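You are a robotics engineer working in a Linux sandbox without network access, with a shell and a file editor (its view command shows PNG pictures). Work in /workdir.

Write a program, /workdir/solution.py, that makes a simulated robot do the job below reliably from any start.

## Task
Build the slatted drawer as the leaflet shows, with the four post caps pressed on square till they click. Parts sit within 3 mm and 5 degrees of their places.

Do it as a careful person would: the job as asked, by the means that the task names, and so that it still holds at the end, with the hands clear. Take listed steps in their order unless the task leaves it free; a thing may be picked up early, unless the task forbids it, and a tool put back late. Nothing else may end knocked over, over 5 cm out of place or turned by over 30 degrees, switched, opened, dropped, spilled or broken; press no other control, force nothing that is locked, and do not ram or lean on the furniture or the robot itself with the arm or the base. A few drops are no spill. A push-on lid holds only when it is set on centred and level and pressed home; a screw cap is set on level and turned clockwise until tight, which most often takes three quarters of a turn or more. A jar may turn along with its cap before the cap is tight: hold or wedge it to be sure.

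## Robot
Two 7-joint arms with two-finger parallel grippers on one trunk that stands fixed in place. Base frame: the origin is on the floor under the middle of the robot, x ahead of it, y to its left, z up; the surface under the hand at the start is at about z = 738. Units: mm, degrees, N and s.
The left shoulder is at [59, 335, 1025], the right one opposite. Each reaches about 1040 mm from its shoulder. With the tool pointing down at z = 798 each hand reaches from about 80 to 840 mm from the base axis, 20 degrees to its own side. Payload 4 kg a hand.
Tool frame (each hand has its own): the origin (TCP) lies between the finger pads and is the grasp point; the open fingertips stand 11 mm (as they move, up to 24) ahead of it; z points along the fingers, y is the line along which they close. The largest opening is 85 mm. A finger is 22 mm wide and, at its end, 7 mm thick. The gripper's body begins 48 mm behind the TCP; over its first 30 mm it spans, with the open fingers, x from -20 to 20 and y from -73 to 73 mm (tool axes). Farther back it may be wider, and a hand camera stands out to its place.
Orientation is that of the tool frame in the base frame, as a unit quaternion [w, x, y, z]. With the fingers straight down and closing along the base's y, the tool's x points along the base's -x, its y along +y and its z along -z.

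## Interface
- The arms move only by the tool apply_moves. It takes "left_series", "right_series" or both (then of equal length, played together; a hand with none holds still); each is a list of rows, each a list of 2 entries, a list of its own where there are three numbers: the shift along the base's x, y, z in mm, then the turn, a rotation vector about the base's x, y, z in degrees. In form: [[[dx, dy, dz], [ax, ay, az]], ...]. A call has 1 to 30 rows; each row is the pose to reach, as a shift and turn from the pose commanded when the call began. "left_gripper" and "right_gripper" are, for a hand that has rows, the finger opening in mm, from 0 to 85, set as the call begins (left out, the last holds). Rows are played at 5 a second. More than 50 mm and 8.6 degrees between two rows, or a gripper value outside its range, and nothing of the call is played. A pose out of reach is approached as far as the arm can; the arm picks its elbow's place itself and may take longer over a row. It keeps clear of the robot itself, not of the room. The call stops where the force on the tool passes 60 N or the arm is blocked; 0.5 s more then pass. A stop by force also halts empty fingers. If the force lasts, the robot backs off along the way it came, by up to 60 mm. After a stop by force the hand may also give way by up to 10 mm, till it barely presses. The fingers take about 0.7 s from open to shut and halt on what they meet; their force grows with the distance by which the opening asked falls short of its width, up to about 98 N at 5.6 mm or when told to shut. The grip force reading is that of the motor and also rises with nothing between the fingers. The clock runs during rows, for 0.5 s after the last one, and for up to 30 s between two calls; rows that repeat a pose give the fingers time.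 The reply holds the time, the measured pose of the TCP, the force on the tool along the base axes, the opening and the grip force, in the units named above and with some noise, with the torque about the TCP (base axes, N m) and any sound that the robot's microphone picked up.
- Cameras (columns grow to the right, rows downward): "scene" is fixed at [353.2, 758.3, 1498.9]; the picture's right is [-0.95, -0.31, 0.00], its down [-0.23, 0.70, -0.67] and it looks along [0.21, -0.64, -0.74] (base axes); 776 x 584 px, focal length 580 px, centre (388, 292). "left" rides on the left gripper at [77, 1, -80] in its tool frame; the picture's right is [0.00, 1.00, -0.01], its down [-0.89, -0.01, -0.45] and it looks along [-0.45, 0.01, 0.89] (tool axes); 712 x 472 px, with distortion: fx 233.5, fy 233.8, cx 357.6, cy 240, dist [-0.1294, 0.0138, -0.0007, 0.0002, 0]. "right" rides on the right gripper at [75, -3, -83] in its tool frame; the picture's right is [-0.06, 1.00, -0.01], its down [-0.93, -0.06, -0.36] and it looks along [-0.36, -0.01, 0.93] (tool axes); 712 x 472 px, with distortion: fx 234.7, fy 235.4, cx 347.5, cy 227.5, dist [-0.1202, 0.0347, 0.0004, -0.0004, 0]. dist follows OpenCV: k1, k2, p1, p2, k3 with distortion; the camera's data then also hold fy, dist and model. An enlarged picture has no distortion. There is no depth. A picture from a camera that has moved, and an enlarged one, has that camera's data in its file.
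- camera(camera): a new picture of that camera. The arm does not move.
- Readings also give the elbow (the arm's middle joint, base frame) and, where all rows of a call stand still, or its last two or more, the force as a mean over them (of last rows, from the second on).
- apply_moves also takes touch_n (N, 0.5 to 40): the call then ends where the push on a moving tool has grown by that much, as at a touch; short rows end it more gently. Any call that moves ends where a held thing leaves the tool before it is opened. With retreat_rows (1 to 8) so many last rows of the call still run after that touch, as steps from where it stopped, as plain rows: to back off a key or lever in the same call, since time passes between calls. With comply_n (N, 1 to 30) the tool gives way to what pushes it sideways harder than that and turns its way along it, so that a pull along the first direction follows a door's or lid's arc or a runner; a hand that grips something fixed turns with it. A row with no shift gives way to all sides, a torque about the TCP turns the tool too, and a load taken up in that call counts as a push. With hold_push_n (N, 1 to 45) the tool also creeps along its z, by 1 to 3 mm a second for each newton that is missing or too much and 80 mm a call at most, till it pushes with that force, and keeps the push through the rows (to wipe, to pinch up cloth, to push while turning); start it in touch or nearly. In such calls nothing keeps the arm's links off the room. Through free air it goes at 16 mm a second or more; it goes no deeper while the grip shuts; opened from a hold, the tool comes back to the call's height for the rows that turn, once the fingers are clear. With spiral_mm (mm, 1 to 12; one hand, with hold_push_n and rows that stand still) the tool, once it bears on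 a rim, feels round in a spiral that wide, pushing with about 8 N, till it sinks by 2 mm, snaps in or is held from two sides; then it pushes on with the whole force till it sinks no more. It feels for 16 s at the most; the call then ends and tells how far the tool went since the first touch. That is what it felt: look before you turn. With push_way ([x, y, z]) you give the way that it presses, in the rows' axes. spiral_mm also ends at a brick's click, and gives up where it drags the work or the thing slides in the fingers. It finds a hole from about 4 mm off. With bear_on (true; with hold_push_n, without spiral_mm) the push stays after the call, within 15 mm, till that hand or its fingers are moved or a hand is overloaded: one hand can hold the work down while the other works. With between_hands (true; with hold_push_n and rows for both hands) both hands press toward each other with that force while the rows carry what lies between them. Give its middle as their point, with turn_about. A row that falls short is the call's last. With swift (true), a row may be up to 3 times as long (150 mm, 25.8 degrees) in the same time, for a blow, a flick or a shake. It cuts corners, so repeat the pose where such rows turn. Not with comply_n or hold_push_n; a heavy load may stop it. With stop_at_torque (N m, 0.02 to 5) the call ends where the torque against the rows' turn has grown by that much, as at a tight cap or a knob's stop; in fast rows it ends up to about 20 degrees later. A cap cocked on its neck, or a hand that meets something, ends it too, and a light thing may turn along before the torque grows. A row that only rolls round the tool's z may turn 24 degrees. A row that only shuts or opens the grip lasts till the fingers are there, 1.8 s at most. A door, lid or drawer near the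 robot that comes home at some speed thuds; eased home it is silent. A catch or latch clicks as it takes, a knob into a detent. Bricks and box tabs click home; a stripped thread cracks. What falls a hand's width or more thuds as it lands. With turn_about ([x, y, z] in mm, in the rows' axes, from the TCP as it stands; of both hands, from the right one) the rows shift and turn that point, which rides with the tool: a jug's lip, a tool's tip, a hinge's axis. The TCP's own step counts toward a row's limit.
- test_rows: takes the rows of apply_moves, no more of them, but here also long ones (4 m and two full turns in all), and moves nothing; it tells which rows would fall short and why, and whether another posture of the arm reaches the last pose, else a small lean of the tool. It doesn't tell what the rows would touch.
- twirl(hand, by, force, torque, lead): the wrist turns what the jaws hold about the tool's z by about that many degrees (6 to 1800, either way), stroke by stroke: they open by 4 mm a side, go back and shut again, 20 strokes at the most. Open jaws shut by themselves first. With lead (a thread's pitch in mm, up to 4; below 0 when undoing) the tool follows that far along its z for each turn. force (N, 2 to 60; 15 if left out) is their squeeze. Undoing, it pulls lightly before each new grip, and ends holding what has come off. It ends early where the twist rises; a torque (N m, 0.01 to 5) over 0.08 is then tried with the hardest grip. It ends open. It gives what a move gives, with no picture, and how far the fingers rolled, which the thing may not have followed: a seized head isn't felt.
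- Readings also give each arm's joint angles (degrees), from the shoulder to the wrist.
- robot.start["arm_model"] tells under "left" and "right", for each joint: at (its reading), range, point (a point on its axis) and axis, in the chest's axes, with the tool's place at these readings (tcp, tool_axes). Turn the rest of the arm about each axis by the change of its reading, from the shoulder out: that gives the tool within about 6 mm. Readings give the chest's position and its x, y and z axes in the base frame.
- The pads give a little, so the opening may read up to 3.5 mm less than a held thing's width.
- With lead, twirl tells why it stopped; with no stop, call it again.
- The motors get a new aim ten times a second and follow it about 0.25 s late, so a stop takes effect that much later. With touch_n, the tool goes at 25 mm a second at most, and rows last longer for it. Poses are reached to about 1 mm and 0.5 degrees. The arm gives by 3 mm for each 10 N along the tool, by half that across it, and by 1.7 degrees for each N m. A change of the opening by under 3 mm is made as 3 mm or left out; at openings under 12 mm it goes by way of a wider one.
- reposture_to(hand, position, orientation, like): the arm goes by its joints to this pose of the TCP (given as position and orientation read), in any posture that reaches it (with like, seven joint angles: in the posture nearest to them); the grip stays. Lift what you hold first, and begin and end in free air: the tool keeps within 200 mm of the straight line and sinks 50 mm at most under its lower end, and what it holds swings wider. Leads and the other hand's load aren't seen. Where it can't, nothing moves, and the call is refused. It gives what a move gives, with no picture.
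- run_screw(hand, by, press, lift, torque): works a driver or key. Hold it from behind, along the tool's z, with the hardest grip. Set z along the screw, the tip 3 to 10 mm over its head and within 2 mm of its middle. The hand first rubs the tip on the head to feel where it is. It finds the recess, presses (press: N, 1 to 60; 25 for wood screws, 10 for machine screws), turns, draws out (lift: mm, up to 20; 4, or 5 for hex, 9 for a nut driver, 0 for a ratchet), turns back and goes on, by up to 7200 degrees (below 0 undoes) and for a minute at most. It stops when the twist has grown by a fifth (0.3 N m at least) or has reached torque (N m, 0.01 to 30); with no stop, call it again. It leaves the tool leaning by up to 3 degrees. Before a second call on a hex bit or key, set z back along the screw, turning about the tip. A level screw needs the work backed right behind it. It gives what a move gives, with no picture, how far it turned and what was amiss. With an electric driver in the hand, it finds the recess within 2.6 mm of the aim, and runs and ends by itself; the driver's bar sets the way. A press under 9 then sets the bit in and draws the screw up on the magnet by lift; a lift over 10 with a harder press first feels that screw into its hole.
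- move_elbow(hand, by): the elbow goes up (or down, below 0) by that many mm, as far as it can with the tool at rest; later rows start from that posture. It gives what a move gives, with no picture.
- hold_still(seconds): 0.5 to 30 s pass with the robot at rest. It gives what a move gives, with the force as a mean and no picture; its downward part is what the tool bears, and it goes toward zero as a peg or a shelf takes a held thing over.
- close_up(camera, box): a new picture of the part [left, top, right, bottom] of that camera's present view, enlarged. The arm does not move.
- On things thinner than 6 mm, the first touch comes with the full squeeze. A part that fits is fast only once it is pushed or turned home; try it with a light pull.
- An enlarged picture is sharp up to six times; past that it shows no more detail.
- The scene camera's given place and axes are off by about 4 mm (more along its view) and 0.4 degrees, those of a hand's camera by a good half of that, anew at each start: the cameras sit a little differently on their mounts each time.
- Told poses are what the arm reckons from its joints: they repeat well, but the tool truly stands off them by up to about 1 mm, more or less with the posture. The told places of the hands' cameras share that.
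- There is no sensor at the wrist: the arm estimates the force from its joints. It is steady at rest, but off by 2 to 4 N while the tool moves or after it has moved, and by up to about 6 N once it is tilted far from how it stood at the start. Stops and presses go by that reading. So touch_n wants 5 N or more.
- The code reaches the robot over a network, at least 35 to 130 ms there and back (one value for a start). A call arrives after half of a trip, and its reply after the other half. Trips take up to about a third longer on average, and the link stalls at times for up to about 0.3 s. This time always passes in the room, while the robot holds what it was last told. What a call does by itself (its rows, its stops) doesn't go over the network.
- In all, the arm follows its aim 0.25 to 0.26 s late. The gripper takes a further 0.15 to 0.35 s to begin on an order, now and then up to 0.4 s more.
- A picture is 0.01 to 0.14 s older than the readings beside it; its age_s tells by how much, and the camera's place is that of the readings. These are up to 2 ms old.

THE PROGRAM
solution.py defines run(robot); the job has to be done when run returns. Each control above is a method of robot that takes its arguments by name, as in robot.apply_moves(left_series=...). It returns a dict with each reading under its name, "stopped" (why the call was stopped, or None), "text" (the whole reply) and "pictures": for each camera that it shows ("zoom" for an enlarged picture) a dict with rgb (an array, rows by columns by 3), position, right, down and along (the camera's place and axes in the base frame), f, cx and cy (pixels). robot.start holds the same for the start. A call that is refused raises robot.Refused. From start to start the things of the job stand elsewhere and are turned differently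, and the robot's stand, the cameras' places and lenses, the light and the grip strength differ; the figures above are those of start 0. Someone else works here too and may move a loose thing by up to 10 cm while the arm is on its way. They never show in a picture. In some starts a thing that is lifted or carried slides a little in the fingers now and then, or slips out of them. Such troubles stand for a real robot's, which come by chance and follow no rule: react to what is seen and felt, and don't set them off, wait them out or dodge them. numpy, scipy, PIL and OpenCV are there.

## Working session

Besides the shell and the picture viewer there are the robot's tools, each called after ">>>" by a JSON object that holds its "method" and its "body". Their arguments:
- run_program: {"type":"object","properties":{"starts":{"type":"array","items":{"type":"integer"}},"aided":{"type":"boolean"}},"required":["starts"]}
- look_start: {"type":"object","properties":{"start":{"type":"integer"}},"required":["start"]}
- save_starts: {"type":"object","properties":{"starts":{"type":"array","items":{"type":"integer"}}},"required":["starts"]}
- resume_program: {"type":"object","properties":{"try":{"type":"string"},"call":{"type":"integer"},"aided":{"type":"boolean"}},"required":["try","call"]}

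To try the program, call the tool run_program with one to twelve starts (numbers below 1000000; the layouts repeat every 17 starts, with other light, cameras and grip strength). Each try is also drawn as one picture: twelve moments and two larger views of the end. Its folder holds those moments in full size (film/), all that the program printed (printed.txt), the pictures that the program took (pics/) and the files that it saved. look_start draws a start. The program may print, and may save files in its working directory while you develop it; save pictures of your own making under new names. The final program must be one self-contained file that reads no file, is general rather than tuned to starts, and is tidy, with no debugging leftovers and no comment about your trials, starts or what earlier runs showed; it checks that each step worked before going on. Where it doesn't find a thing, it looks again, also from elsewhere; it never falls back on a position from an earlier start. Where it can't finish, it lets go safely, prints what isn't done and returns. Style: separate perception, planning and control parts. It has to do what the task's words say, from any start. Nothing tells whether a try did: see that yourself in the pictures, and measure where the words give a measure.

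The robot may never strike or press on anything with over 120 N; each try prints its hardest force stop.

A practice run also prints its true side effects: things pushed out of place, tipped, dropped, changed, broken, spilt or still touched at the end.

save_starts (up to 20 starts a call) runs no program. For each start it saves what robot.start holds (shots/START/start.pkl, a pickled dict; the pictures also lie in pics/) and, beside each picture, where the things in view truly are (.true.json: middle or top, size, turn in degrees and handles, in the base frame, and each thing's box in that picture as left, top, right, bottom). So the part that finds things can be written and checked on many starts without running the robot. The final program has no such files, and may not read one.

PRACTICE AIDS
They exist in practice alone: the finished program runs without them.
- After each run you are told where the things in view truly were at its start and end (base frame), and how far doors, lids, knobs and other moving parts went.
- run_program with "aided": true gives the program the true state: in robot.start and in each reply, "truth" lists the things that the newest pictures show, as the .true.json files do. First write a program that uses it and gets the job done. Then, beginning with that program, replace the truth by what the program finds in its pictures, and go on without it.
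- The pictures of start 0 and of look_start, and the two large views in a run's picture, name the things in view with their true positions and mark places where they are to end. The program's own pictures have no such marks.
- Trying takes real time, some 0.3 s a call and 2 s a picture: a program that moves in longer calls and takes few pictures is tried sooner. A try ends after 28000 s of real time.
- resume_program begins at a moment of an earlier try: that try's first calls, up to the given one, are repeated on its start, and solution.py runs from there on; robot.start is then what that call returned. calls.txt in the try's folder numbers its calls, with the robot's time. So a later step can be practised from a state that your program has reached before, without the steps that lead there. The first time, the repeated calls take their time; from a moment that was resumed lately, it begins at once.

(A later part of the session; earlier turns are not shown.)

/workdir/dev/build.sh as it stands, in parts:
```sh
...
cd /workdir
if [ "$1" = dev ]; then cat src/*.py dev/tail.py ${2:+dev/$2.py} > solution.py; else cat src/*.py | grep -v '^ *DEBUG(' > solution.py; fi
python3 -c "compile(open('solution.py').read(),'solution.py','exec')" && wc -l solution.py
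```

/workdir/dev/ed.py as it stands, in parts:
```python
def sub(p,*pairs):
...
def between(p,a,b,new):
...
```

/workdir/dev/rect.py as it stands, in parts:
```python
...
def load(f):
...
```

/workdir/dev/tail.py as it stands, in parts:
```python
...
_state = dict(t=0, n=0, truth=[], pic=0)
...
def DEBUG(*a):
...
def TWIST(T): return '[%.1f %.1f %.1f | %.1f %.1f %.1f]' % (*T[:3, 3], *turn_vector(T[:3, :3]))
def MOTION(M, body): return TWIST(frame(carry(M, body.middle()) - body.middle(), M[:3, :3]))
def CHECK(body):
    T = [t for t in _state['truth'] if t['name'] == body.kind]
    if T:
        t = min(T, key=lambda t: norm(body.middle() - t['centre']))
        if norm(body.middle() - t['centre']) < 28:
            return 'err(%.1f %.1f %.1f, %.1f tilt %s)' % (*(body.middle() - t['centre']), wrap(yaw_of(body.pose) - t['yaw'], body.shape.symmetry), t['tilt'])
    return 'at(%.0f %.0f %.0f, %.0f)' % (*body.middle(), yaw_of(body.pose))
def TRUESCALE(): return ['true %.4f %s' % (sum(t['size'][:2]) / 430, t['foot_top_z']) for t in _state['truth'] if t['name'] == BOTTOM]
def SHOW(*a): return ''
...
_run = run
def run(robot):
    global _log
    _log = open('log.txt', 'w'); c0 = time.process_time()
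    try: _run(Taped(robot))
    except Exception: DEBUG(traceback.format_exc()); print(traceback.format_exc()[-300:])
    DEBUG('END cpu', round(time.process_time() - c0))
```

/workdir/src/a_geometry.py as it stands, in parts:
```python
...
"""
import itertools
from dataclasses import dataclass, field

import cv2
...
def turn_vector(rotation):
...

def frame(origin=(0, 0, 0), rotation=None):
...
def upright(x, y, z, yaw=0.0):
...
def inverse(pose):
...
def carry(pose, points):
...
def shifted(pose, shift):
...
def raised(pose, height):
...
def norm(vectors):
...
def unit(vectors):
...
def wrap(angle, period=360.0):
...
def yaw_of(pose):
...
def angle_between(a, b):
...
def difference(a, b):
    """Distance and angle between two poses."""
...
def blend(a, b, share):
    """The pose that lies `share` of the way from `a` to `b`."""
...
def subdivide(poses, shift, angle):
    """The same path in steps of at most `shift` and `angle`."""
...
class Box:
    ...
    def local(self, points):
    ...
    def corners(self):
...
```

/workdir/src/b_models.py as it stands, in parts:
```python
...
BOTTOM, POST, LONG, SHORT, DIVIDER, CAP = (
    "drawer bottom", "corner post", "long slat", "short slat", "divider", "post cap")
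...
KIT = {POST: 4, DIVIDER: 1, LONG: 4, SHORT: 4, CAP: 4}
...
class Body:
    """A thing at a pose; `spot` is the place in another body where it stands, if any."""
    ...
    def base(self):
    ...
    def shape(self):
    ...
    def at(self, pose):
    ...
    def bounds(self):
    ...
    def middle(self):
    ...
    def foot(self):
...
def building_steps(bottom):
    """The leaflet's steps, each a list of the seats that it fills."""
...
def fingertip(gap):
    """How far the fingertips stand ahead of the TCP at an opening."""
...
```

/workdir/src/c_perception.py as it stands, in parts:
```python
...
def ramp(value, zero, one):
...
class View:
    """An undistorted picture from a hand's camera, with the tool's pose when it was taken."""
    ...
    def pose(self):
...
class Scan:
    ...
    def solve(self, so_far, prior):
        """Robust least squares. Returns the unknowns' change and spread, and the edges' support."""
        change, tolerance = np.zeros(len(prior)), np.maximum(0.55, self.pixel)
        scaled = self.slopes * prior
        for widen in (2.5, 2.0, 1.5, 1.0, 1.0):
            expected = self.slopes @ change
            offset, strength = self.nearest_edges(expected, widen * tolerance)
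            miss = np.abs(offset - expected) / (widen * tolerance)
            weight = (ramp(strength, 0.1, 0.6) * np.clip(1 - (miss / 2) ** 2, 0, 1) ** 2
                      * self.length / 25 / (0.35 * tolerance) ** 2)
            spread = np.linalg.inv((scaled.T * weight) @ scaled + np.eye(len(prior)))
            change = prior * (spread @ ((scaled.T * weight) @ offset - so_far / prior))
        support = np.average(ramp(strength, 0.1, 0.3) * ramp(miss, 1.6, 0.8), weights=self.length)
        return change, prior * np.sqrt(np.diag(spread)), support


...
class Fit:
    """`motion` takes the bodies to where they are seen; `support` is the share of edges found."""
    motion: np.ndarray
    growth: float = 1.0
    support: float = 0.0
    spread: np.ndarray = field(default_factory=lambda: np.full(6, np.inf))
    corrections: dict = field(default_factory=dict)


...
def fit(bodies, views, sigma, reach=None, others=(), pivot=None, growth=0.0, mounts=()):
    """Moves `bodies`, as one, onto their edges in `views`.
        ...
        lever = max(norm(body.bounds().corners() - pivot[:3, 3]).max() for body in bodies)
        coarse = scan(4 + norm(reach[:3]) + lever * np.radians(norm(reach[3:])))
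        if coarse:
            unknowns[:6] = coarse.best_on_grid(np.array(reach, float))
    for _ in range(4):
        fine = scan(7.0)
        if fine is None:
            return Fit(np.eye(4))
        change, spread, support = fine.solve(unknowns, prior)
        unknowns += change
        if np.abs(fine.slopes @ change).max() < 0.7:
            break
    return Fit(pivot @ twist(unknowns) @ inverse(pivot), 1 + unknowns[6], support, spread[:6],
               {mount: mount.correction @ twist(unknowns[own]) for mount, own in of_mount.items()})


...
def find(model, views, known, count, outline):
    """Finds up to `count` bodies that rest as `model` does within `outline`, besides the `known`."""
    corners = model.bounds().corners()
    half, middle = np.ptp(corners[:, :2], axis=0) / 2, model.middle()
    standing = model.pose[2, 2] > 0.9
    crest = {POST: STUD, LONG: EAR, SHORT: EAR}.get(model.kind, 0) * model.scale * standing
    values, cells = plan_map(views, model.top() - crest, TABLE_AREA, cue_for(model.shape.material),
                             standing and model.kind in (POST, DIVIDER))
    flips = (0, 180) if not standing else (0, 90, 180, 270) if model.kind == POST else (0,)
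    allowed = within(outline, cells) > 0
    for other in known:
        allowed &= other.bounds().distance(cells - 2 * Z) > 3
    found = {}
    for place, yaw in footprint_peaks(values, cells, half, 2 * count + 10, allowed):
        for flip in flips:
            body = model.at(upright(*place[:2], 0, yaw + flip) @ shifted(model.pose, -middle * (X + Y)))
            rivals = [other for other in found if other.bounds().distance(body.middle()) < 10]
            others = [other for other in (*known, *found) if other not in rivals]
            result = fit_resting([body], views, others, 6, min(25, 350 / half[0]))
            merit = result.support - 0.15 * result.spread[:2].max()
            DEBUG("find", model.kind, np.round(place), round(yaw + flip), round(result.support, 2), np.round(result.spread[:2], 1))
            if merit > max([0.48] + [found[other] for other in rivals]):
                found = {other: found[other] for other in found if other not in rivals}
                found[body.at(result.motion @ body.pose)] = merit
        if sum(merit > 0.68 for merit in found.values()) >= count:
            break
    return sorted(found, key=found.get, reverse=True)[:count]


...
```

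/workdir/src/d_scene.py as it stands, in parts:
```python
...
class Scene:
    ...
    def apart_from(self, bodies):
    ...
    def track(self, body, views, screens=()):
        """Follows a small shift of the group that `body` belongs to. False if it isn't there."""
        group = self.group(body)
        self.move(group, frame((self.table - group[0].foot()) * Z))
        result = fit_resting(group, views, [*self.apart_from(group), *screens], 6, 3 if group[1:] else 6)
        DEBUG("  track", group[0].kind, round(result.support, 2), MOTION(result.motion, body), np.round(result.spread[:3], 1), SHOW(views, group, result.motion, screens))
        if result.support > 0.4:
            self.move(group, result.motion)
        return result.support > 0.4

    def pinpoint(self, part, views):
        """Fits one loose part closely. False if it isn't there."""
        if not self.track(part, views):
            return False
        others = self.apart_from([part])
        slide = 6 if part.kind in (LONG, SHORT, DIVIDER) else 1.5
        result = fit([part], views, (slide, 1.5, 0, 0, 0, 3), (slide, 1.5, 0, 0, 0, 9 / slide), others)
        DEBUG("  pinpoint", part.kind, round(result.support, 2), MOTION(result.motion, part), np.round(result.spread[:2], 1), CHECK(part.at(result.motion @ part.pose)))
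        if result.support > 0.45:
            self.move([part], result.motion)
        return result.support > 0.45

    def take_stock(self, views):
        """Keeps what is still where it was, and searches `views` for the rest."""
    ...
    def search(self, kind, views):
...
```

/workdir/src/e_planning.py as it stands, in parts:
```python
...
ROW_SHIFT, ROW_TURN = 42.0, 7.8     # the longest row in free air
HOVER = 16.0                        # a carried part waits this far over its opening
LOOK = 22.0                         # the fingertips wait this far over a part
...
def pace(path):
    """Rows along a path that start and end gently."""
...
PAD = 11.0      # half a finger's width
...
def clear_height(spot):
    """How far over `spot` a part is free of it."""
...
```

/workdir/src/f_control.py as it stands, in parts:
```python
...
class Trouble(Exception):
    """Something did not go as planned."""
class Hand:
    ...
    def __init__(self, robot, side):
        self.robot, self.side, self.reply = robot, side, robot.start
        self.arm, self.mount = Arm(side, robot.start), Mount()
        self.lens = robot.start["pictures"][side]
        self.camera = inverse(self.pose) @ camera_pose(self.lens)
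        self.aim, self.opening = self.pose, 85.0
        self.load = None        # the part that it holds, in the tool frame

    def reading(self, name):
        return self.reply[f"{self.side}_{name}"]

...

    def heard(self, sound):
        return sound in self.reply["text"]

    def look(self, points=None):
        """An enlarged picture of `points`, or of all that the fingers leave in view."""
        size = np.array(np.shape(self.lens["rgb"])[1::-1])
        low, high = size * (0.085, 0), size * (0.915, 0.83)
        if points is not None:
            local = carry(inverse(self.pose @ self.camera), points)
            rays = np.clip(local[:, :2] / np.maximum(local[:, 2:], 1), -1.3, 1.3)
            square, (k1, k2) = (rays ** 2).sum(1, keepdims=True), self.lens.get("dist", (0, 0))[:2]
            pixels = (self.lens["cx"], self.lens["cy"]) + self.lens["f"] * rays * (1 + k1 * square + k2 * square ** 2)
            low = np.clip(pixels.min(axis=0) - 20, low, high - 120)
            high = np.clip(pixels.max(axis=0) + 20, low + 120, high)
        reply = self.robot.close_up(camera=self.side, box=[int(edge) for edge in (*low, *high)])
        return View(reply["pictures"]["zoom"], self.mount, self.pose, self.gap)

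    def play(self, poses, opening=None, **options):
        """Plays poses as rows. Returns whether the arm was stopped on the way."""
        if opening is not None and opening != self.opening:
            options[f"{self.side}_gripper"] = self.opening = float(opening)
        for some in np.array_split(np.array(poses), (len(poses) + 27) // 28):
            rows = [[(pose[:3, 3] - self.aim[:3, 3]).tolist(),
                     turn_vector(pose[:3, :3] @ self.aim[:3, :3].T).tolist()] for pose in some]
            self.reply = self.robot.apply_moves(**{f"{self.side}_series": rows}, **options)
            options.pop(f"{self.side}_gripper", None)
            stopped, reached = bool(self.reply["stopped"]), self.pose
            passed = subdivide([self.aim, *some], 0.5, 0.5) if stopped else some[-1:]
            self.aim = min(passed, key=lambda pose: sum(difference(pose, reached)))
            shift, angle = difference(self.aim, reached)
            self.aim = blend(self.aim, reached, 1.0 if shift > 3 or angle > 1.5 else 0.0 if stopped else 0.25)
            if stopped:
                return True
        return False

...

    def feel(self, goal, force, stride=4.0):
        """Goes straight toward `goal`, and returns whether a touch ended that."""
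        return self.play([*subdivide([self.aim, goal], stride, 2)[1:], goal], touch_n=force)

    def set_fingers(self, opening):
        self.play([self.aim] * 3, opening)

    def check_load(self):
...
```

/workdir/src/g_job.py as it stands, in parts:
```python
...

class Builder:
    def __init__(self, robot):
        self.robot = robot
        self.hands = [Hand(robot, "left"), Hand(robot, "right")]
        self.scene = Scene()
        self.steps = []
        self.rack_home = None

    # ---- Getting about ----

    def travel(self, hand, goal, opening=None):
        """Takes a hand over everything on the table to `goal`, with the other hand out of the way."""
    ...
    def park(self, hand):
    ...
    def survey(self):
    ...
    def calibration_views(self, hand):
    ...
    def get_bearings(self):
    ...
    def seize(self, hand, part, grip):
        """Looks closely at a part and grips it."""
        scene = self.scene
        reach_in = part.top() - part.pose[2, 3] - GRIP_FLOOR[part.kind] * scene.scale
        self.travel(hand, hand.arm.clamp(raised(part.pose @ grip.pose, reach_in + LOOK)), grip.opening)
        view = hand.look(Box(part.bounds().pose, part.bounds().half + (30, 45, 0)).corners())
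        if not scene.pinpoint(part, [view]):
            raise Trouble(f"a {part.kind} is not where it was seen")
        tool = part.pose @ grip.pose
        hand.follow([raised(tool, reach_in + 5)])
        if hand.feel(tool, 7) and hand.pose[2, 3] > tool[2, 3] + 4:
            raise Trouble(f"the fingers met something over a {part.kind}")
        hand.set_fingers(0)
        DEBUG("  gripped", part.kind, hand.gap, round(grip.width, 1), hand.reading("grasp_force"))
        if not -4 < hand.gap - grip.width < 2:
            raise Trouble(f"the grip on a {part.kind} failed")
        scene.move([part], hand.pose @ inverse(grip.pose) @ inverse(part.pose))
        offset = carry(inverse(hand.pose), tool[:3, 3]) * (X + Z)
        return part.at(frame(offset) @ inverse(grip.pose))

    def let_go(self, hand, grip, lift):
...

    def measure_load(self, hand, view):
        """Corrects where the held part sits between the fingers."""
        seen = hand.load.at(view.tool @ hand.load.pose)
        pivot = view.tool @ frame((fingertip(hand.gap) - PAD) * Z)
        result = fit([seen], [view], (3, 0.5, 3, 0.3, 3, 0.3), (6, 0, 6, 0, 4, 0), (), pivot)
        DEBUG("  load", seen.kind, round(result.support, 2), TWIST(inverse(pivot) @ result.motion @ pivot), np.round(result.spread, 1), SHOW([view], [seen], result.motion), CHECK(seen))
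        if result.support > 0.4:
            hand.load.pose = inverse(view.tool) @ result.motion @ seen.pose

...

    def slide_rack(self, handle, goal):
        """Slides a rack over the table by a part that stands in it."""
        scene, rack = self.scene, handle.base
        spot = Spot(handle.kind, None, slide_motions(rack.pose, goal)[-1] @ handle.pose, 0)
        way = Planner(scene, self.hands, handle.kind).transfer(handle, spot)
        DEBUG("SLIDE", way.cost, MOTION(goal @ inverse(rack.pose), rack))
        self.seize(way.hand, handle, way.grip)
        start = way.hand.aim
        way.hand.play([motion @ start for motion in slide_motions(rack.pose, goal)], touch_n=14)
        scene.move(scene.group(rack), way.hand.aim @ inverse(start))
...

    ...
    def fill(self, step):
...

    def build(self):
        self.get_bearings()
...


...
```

```bash
cd /workdir && cp -r src src_v1 && python3 - <<'EOF'
import sys; sys.path.insert(0,'dev')
from ed import *
p='src/f_control.py'
sub(p,'''        self.load = None        # the part that it holds, in the tool frame
''','''        self.load = None        # the part that it holds, in the tool frame
        self.grip = None
        self.clicked = False    # whether a click was heard since this was last reset
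''','''    def heard(self, sound):
        return sound in self.reply["text"]
''','''    def held(self):
        """The part that it holds, in the base frame."""
        return self.load.at(self.pose @ self.load.pose)

    def pads(self):
        """A frame between the finger pads, with z down and y along their closing line."""
        closing = self.pose[:3, 1]
        ahead = unit(np.cross(closing, -Z))
        return frame(carry(self.pose, (fingertip(self.gap) - PAD) * Z),
                     np.column_stack([ahead, closing, np.cross(ahead, closing)]))
''','''        return View(reply["pictures"]["zoom"], self.mount, self.pose, self.gap)
''','''        return View(reply["pictures"]["zoom"], self.mount, self.pose, self.gap)
''')
between(p,'            stopped, reached = bool(','    def feel(','''            self.clicked |= bool(re.search("heard.*(click|snap)", self.reply["text"]))
            if self.reply["stopped"]:
                reached = self.pose
                on_path = min(subdivide([self.aim, *some], 0.5, 0.5),
                              key=lambda pose: sum(difference(pose, reached)))
                self.aim = on_path if sum(difference(on_path, reached)) < 4 else reached
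                return True
            self.aim = some[-1]
        return False

    def follow(self, poses, opening=None):
        """Goes through free air along poses."""
        for path in (poses, poses[-1:]):
            stopped = self.play([*pace([self.aim, *path]), path[-1]], opening)
            if stopped:
                self.set_fingers(self.opening)
            self.check_load()
            if stopped:
                break
            arrived = np.all(np.less(difference(self.pose, self.aim), (2.5, 1.5)))
            self.aim = blend(self.aim, self.pose, 0.25 if arrived else 1.0)
            if arrived:
                return
        raise Trouble(f"the {self.side} hand did not get where it was sent")

''')
between(p,'    def feel(','    def set_fingers','''    def feel(self, goal, force, stride=4.0):
        """Goes straight toward `goal`, and returns whether a touch ended that."""
        touched = self.play([*subdivide([self.aim, goal], stride, 2)[1:], goal], touch_n=force)
        self.check_load()
        return touched

''')
sub('src/a_geometry.py','import itertools\n','import itertools\nimport re\n')
sub('src/e_planning.py','HOVER = 16.0 ','HOVER = 20.0 ')
p='src/c_perception.py'
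sub(p,'''        support = np.average(ramp(strength, 0.1, 0.3) * ramp(miss, 1.6, 0.8), weights=self.length)
        return change, prior * np.sqrt(np.diag(spread)), support
''','''        found = ramp(strength, 0.1, 0.3) * ramp(miss, 1.6, 0.8)
        supports = [np.average(found, weights=self.length * share + 1e-9)
                    for share in (1, self.slopes[:, 0] ** 2, self.slopes[:, 1] ** 2)]
        return change, prior * np.sqrt(np.diag(spread)), supports
''','''    """`motion` takes the bodies to where they are seen; `support` is the share of edges found."""
''','''    """`motion` takes the bodies to where they are seen.

    `support` is the share of their edges that was found, `firmness` the same share among the
    edges that pin down the less certain of x and y.
    """
''','''    support: float = 0.0
''','''    support: float = 0.0
    firmness: float = 0.0
''','change, spread, support = fine.solve','change, spread, supports = fine.solve',
'''inverse(pivot), 1 + unknowns[6], support, spread[:6],
''','''inverse(pivot), 1 + unknowns[6],
               supports[0], min(supports), spread[:6],
''')
p='src/d_scene.py'
sub(p,'''round(result.support, 2), MOTION(result.motion, body)''','''round(result.support, 2), round(result.firmness, 2), MOTION(result.motion, body)''',
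'''round(result.support, 2), MOTION(result.motion, part)''','''round(result.support, 2), round(result.firmness, 2), MOTION(result.motion, part)''')
sub('src/c_perception.py','if merit > max([0.48] +','if merit > max([0.68 if model.kind == CAP else 0.48] +')
p='src/g_job.py'
between(p,'    def measure_load(','    def slide_rack(','''    def sight(self, hand, spot, knocked):
        """Measures how the held part has slid, or turned if it was `knocked`, and where `spot` is.

        Returns the angle by which the part has turned.
        """
        held, pads = hand.held(), hand.pads()
        view = hand.look(np.vstack([held.bounds().corners(), surroundings(held.at(spot.pose))]))
        doubt = (0.6, 0.3, 8, 0.2, 6, 0.2) if knocked else (0.25, 0.3, 8, 0.2, 0.2, 0.2)
        result = fit([held], [view], doubt, (0, 0, 15, 0, 0, 5 * knocked), (), pads)
        DEBUG("  load", held.kind, round(result.support, 2), TWIST(inverse(pads) @ result.motion @ pads), np.round(result.spread[::2], 1), SHOW([view], [held], result.motion), CHECK(held.at(result.motion @ held.pose), pads))
        if result.support > 0.4:
            hand.load.pose = inverse(hand.pose) @ result.motion @ held.pose
        if spot.base and not self.scene.track(spot.base, [view], [hand.held()]):
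            raise Trouble(f"the {spot.base.kind} is not where it was seen")
        return norm(turn_vector(result.motion[:3, :3]))

    def lower(self, hand, spot, nudge):
        """Lowers the held part into `spot`, and returns whether it went all the way in."""
        shift = hand.pads()[:3, :2] @ nudge
        mouth = clear_height(spot) - HOVER

        def tool(height):
            return shifted(spot.pose, shift + height * Z) @ inverse(hand.load.pose)

        def sinks_to(height, goal, forces):
            for force in forces:
                hand.feel(tool(goal), force, 3)
                DEBUG("  sunk", spot.kind, nudge, force, "N, to", round(hand.held().pose[2, 3] - spot.pose[2, 3], 1), "of", round(height, 1), np.round((inverse(hand.pads()) @ frame(hand.pads()[:3, 3] + hand.pose[:3, 3] - hand.aim[:3, 3]))[:2, 3], 1), hand.reading("ft_force"))
                if hand.held().pose[2, 3] < spot.pose[2, 3] + height:
                    return True
            return False

        hand.follow([tool(mouth + 7)])
        if spot.kind not in (LONG, SHORT) or spot.base is not self.scene.bottom:
            return sinks_to(4, -9, (6, 14))
        # A slat that catches at one end turns in the fingers before the arm feels it.
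        entered = sinks_to(mouth - 7, mouth - 10, (5, 8)) and self.sight(hand, spot, True) < 2
        return entered and sinks_to(5.5, -9, (6, 9))

    def draw_out(self, hand, spot):
        """Lifts the held part until it is free of `spot`."""
        seated = hand.load.at(spot.pose) if spot else hand.held()
        for force in (25, 40):
            rise = seated.foot() + clear_height(spot) - hand.held().foot()
            if rise < 3 or not hand.feel(raised(hand.aim, rise), force, 5):
                return
        raise Trouble(f"a {hand.load.kind} is stuck")

    def insert(self, hand, spot):
        """Lines the held part up over its spot and feels it in."""
        self.travel(hand, raised(spot.pose, clear_height(spot)) @ inverse(hand.load.pose))
        for nudge in NUDGES:
            self.sight(hand, spot, any(nudge) and spot.kind in (LONG, SHORT, DIVIDER))
            if self.lower(hand, spot, nudge):
                return
            self.draw_out(hand, spot)
        raise Trouble(f"a {spot.kind} does not go in")

    def press(self, hand):
        """Presses down, harder each time, until it clicks; then takes the push off again."""
        touch, axis = hand.aim, hand.aim[:3, 2]
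        way = unit(-Z - axis[2] * axis)     # the arm gives twice as much along the tool as across
        for force in (20, 40):
            if not hand.clicked:
                hand.feel(shifted(touch, 0.7 * force * way), force, 2)
                DEBUG("  pressed", force, hand.clicked, np.round(hand.pose[:3, 3] - touch[:3, 3], 1), hand.reading("ft_force"), hand.reply["stopped"] is not None)
        hand.play(subdivide([hand.aim, raised(touch, hand.pose[2, 3] - touch[2, 3])], 10, 2)[1:])

    def transfer(self, way):
        scene, hand, part = self.scene, way.hand, way.part
        DEBUG("TRANSFER", part.kind, hand.side, "tilt", round(angle_between(way.grip.pose[:3, 2], -Z) * np.sign(way.grip.pose[2, 0] + 1e-9)), "cost", round(way.cost, 1), "seat" if way.seat else "stopover", np.round(way.spot.local[:3, 3]))
        hand.load = self.seize(hand, part, way.grip)
        scene.bodies.remove(part)
        self.draw_out(hand, part.spot)
        hand.clicked = False
        self.insert(hand, way.spot)
        if part.kind == CAP and way.seat:
            self.press(hand)
        part.pose, part.spot = way.spot.pose, way.spot
        scene.bodies.append(part)
        self.let_go(hand, way.grip, 50)
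        view = hand.look(surroundings(part))
        scene.track(part, [view])
        result = fit([part], [view], (2, 2, 3, 2, 2, 2), None, scene.apart_from([part]))
        DEBUG("  placed", part.kind, round(result.support, 2), round(result.firmness, 2), TWIST(inverse(part.pose) @ result.motion @ part.pose), CHECK(part))
        if way.seat:
            scene.built[way.seat] = part

''')
sub(p,'''class Builder:
''','''NUDGES = [(0, 0), (1.4, 0), (-1.4, 0), (0, 1.4), (0, -1.4), (1.4, 1.4), (-1.4, -1.4),
          (1.4, -1.4), (-1.4, 1.4), (2.8, 0), (-2.8, 0), (0, 2.8), (0, -2.8)]


def surroundings(body):
    """The corners of the space round a body that a close look should take in."""
    return Box(body.bounds().pose, body.bounds().half + (40, 45, 0)).corners()


class Builder:
''','hand.look(Box(part.bounds().pose, part.bounds().half + (30, 45, 0)).corners())\n        if not','hand.look(surroundings(part))\n        if not')
between(p,'    def build(self):','def run(','''    def recover(self):
        for hand in self.hands:
            if hand.opening == 0 and not hand.load:
                hand.set_fingers(hand.gap + 14)
            self.park(hand)
        self.scene.take_stock(self.survey())

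    def build(self):
        self.get_bearings()
        for _ in range(3):
            try:
                for step in self.steps:
                    self.fill(step)
                break
            except Trouble as trouble:
                DEBUG("TROUBLE", trouble)
                self.recover()
                if any(hand.load for hand in self.hands):
                    break
        for hand in self.hands:
            self.calibration_views(hand)
        for hand in self.hands:
            self.park(hand)


''')
p='dev/tail.py'
between(p,'def CHECK(body)','def TRUESCALE','''def CHECK(body, axes=np.eye(4)):
    T = [t for t in _state['truth'] if t['name'] == body.kind]
    if T:
        t = min(T, key=lambda t: norm(body.middle() - t['centre']))
        if norm(body.middle() - t['centre']) < 28:
            return 'err(%.1f %.1f %.1f, %.1f tilt %s)' % (*(body.middle() - t['centre']) @ axes[:3, :3], wrap(yaw_of(body.pose) - t['yaw'], body.shape.symmetry), t['tilt'])
    return 'at(%.0f %.0f %.0f, %.0f)' % (*body.middle(), yaw_of(body.pose))
def VERDICT():
    T = _state['truth']; b = [t for t in T if t['name'] == BOTTOM]
    if not b: return 'no truth'
    b = b[0]; sc = sum(b['size'][:2]) / 430
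    B = Body(BOTTOM, upright(*b['centre'][:2], b['centre'][2] + 9 * sc, b['yaw']), sc); out = []
    seats = [s for step in building_steps(B) for s in step]
    for t in T:
        if t['name'] in KIT:
            m = min((Body(s.kind, s.pose, sc) for s in seats if s.kind == t['name']), key=lambda m: norm(m.middle() - t['centre']))
            out.append((round(norm(m.middle() - t['centre']), 1), round(abs(wrap(yaw_of(m.pose) - t['yaw'], m.shape.symmetry))), t['tilt'], t['name']))
    return 'n=%d worst shift %s yaw %s tilt %s' % (len(out), *[' '.join(map(str, (max(out, key=lambda o: o[k])[k], max(out, key=lambda o: o[k])[3]))) for k in range(3)])
''')
sub(p,"DEBUG('END cpu', round(time.process_time() - c0))","DEBUG('END cpu', round(time.process_time() - c0), VERDICT())")
EOF
dev/build.sh dev
```

```text
1785 solution.py
```

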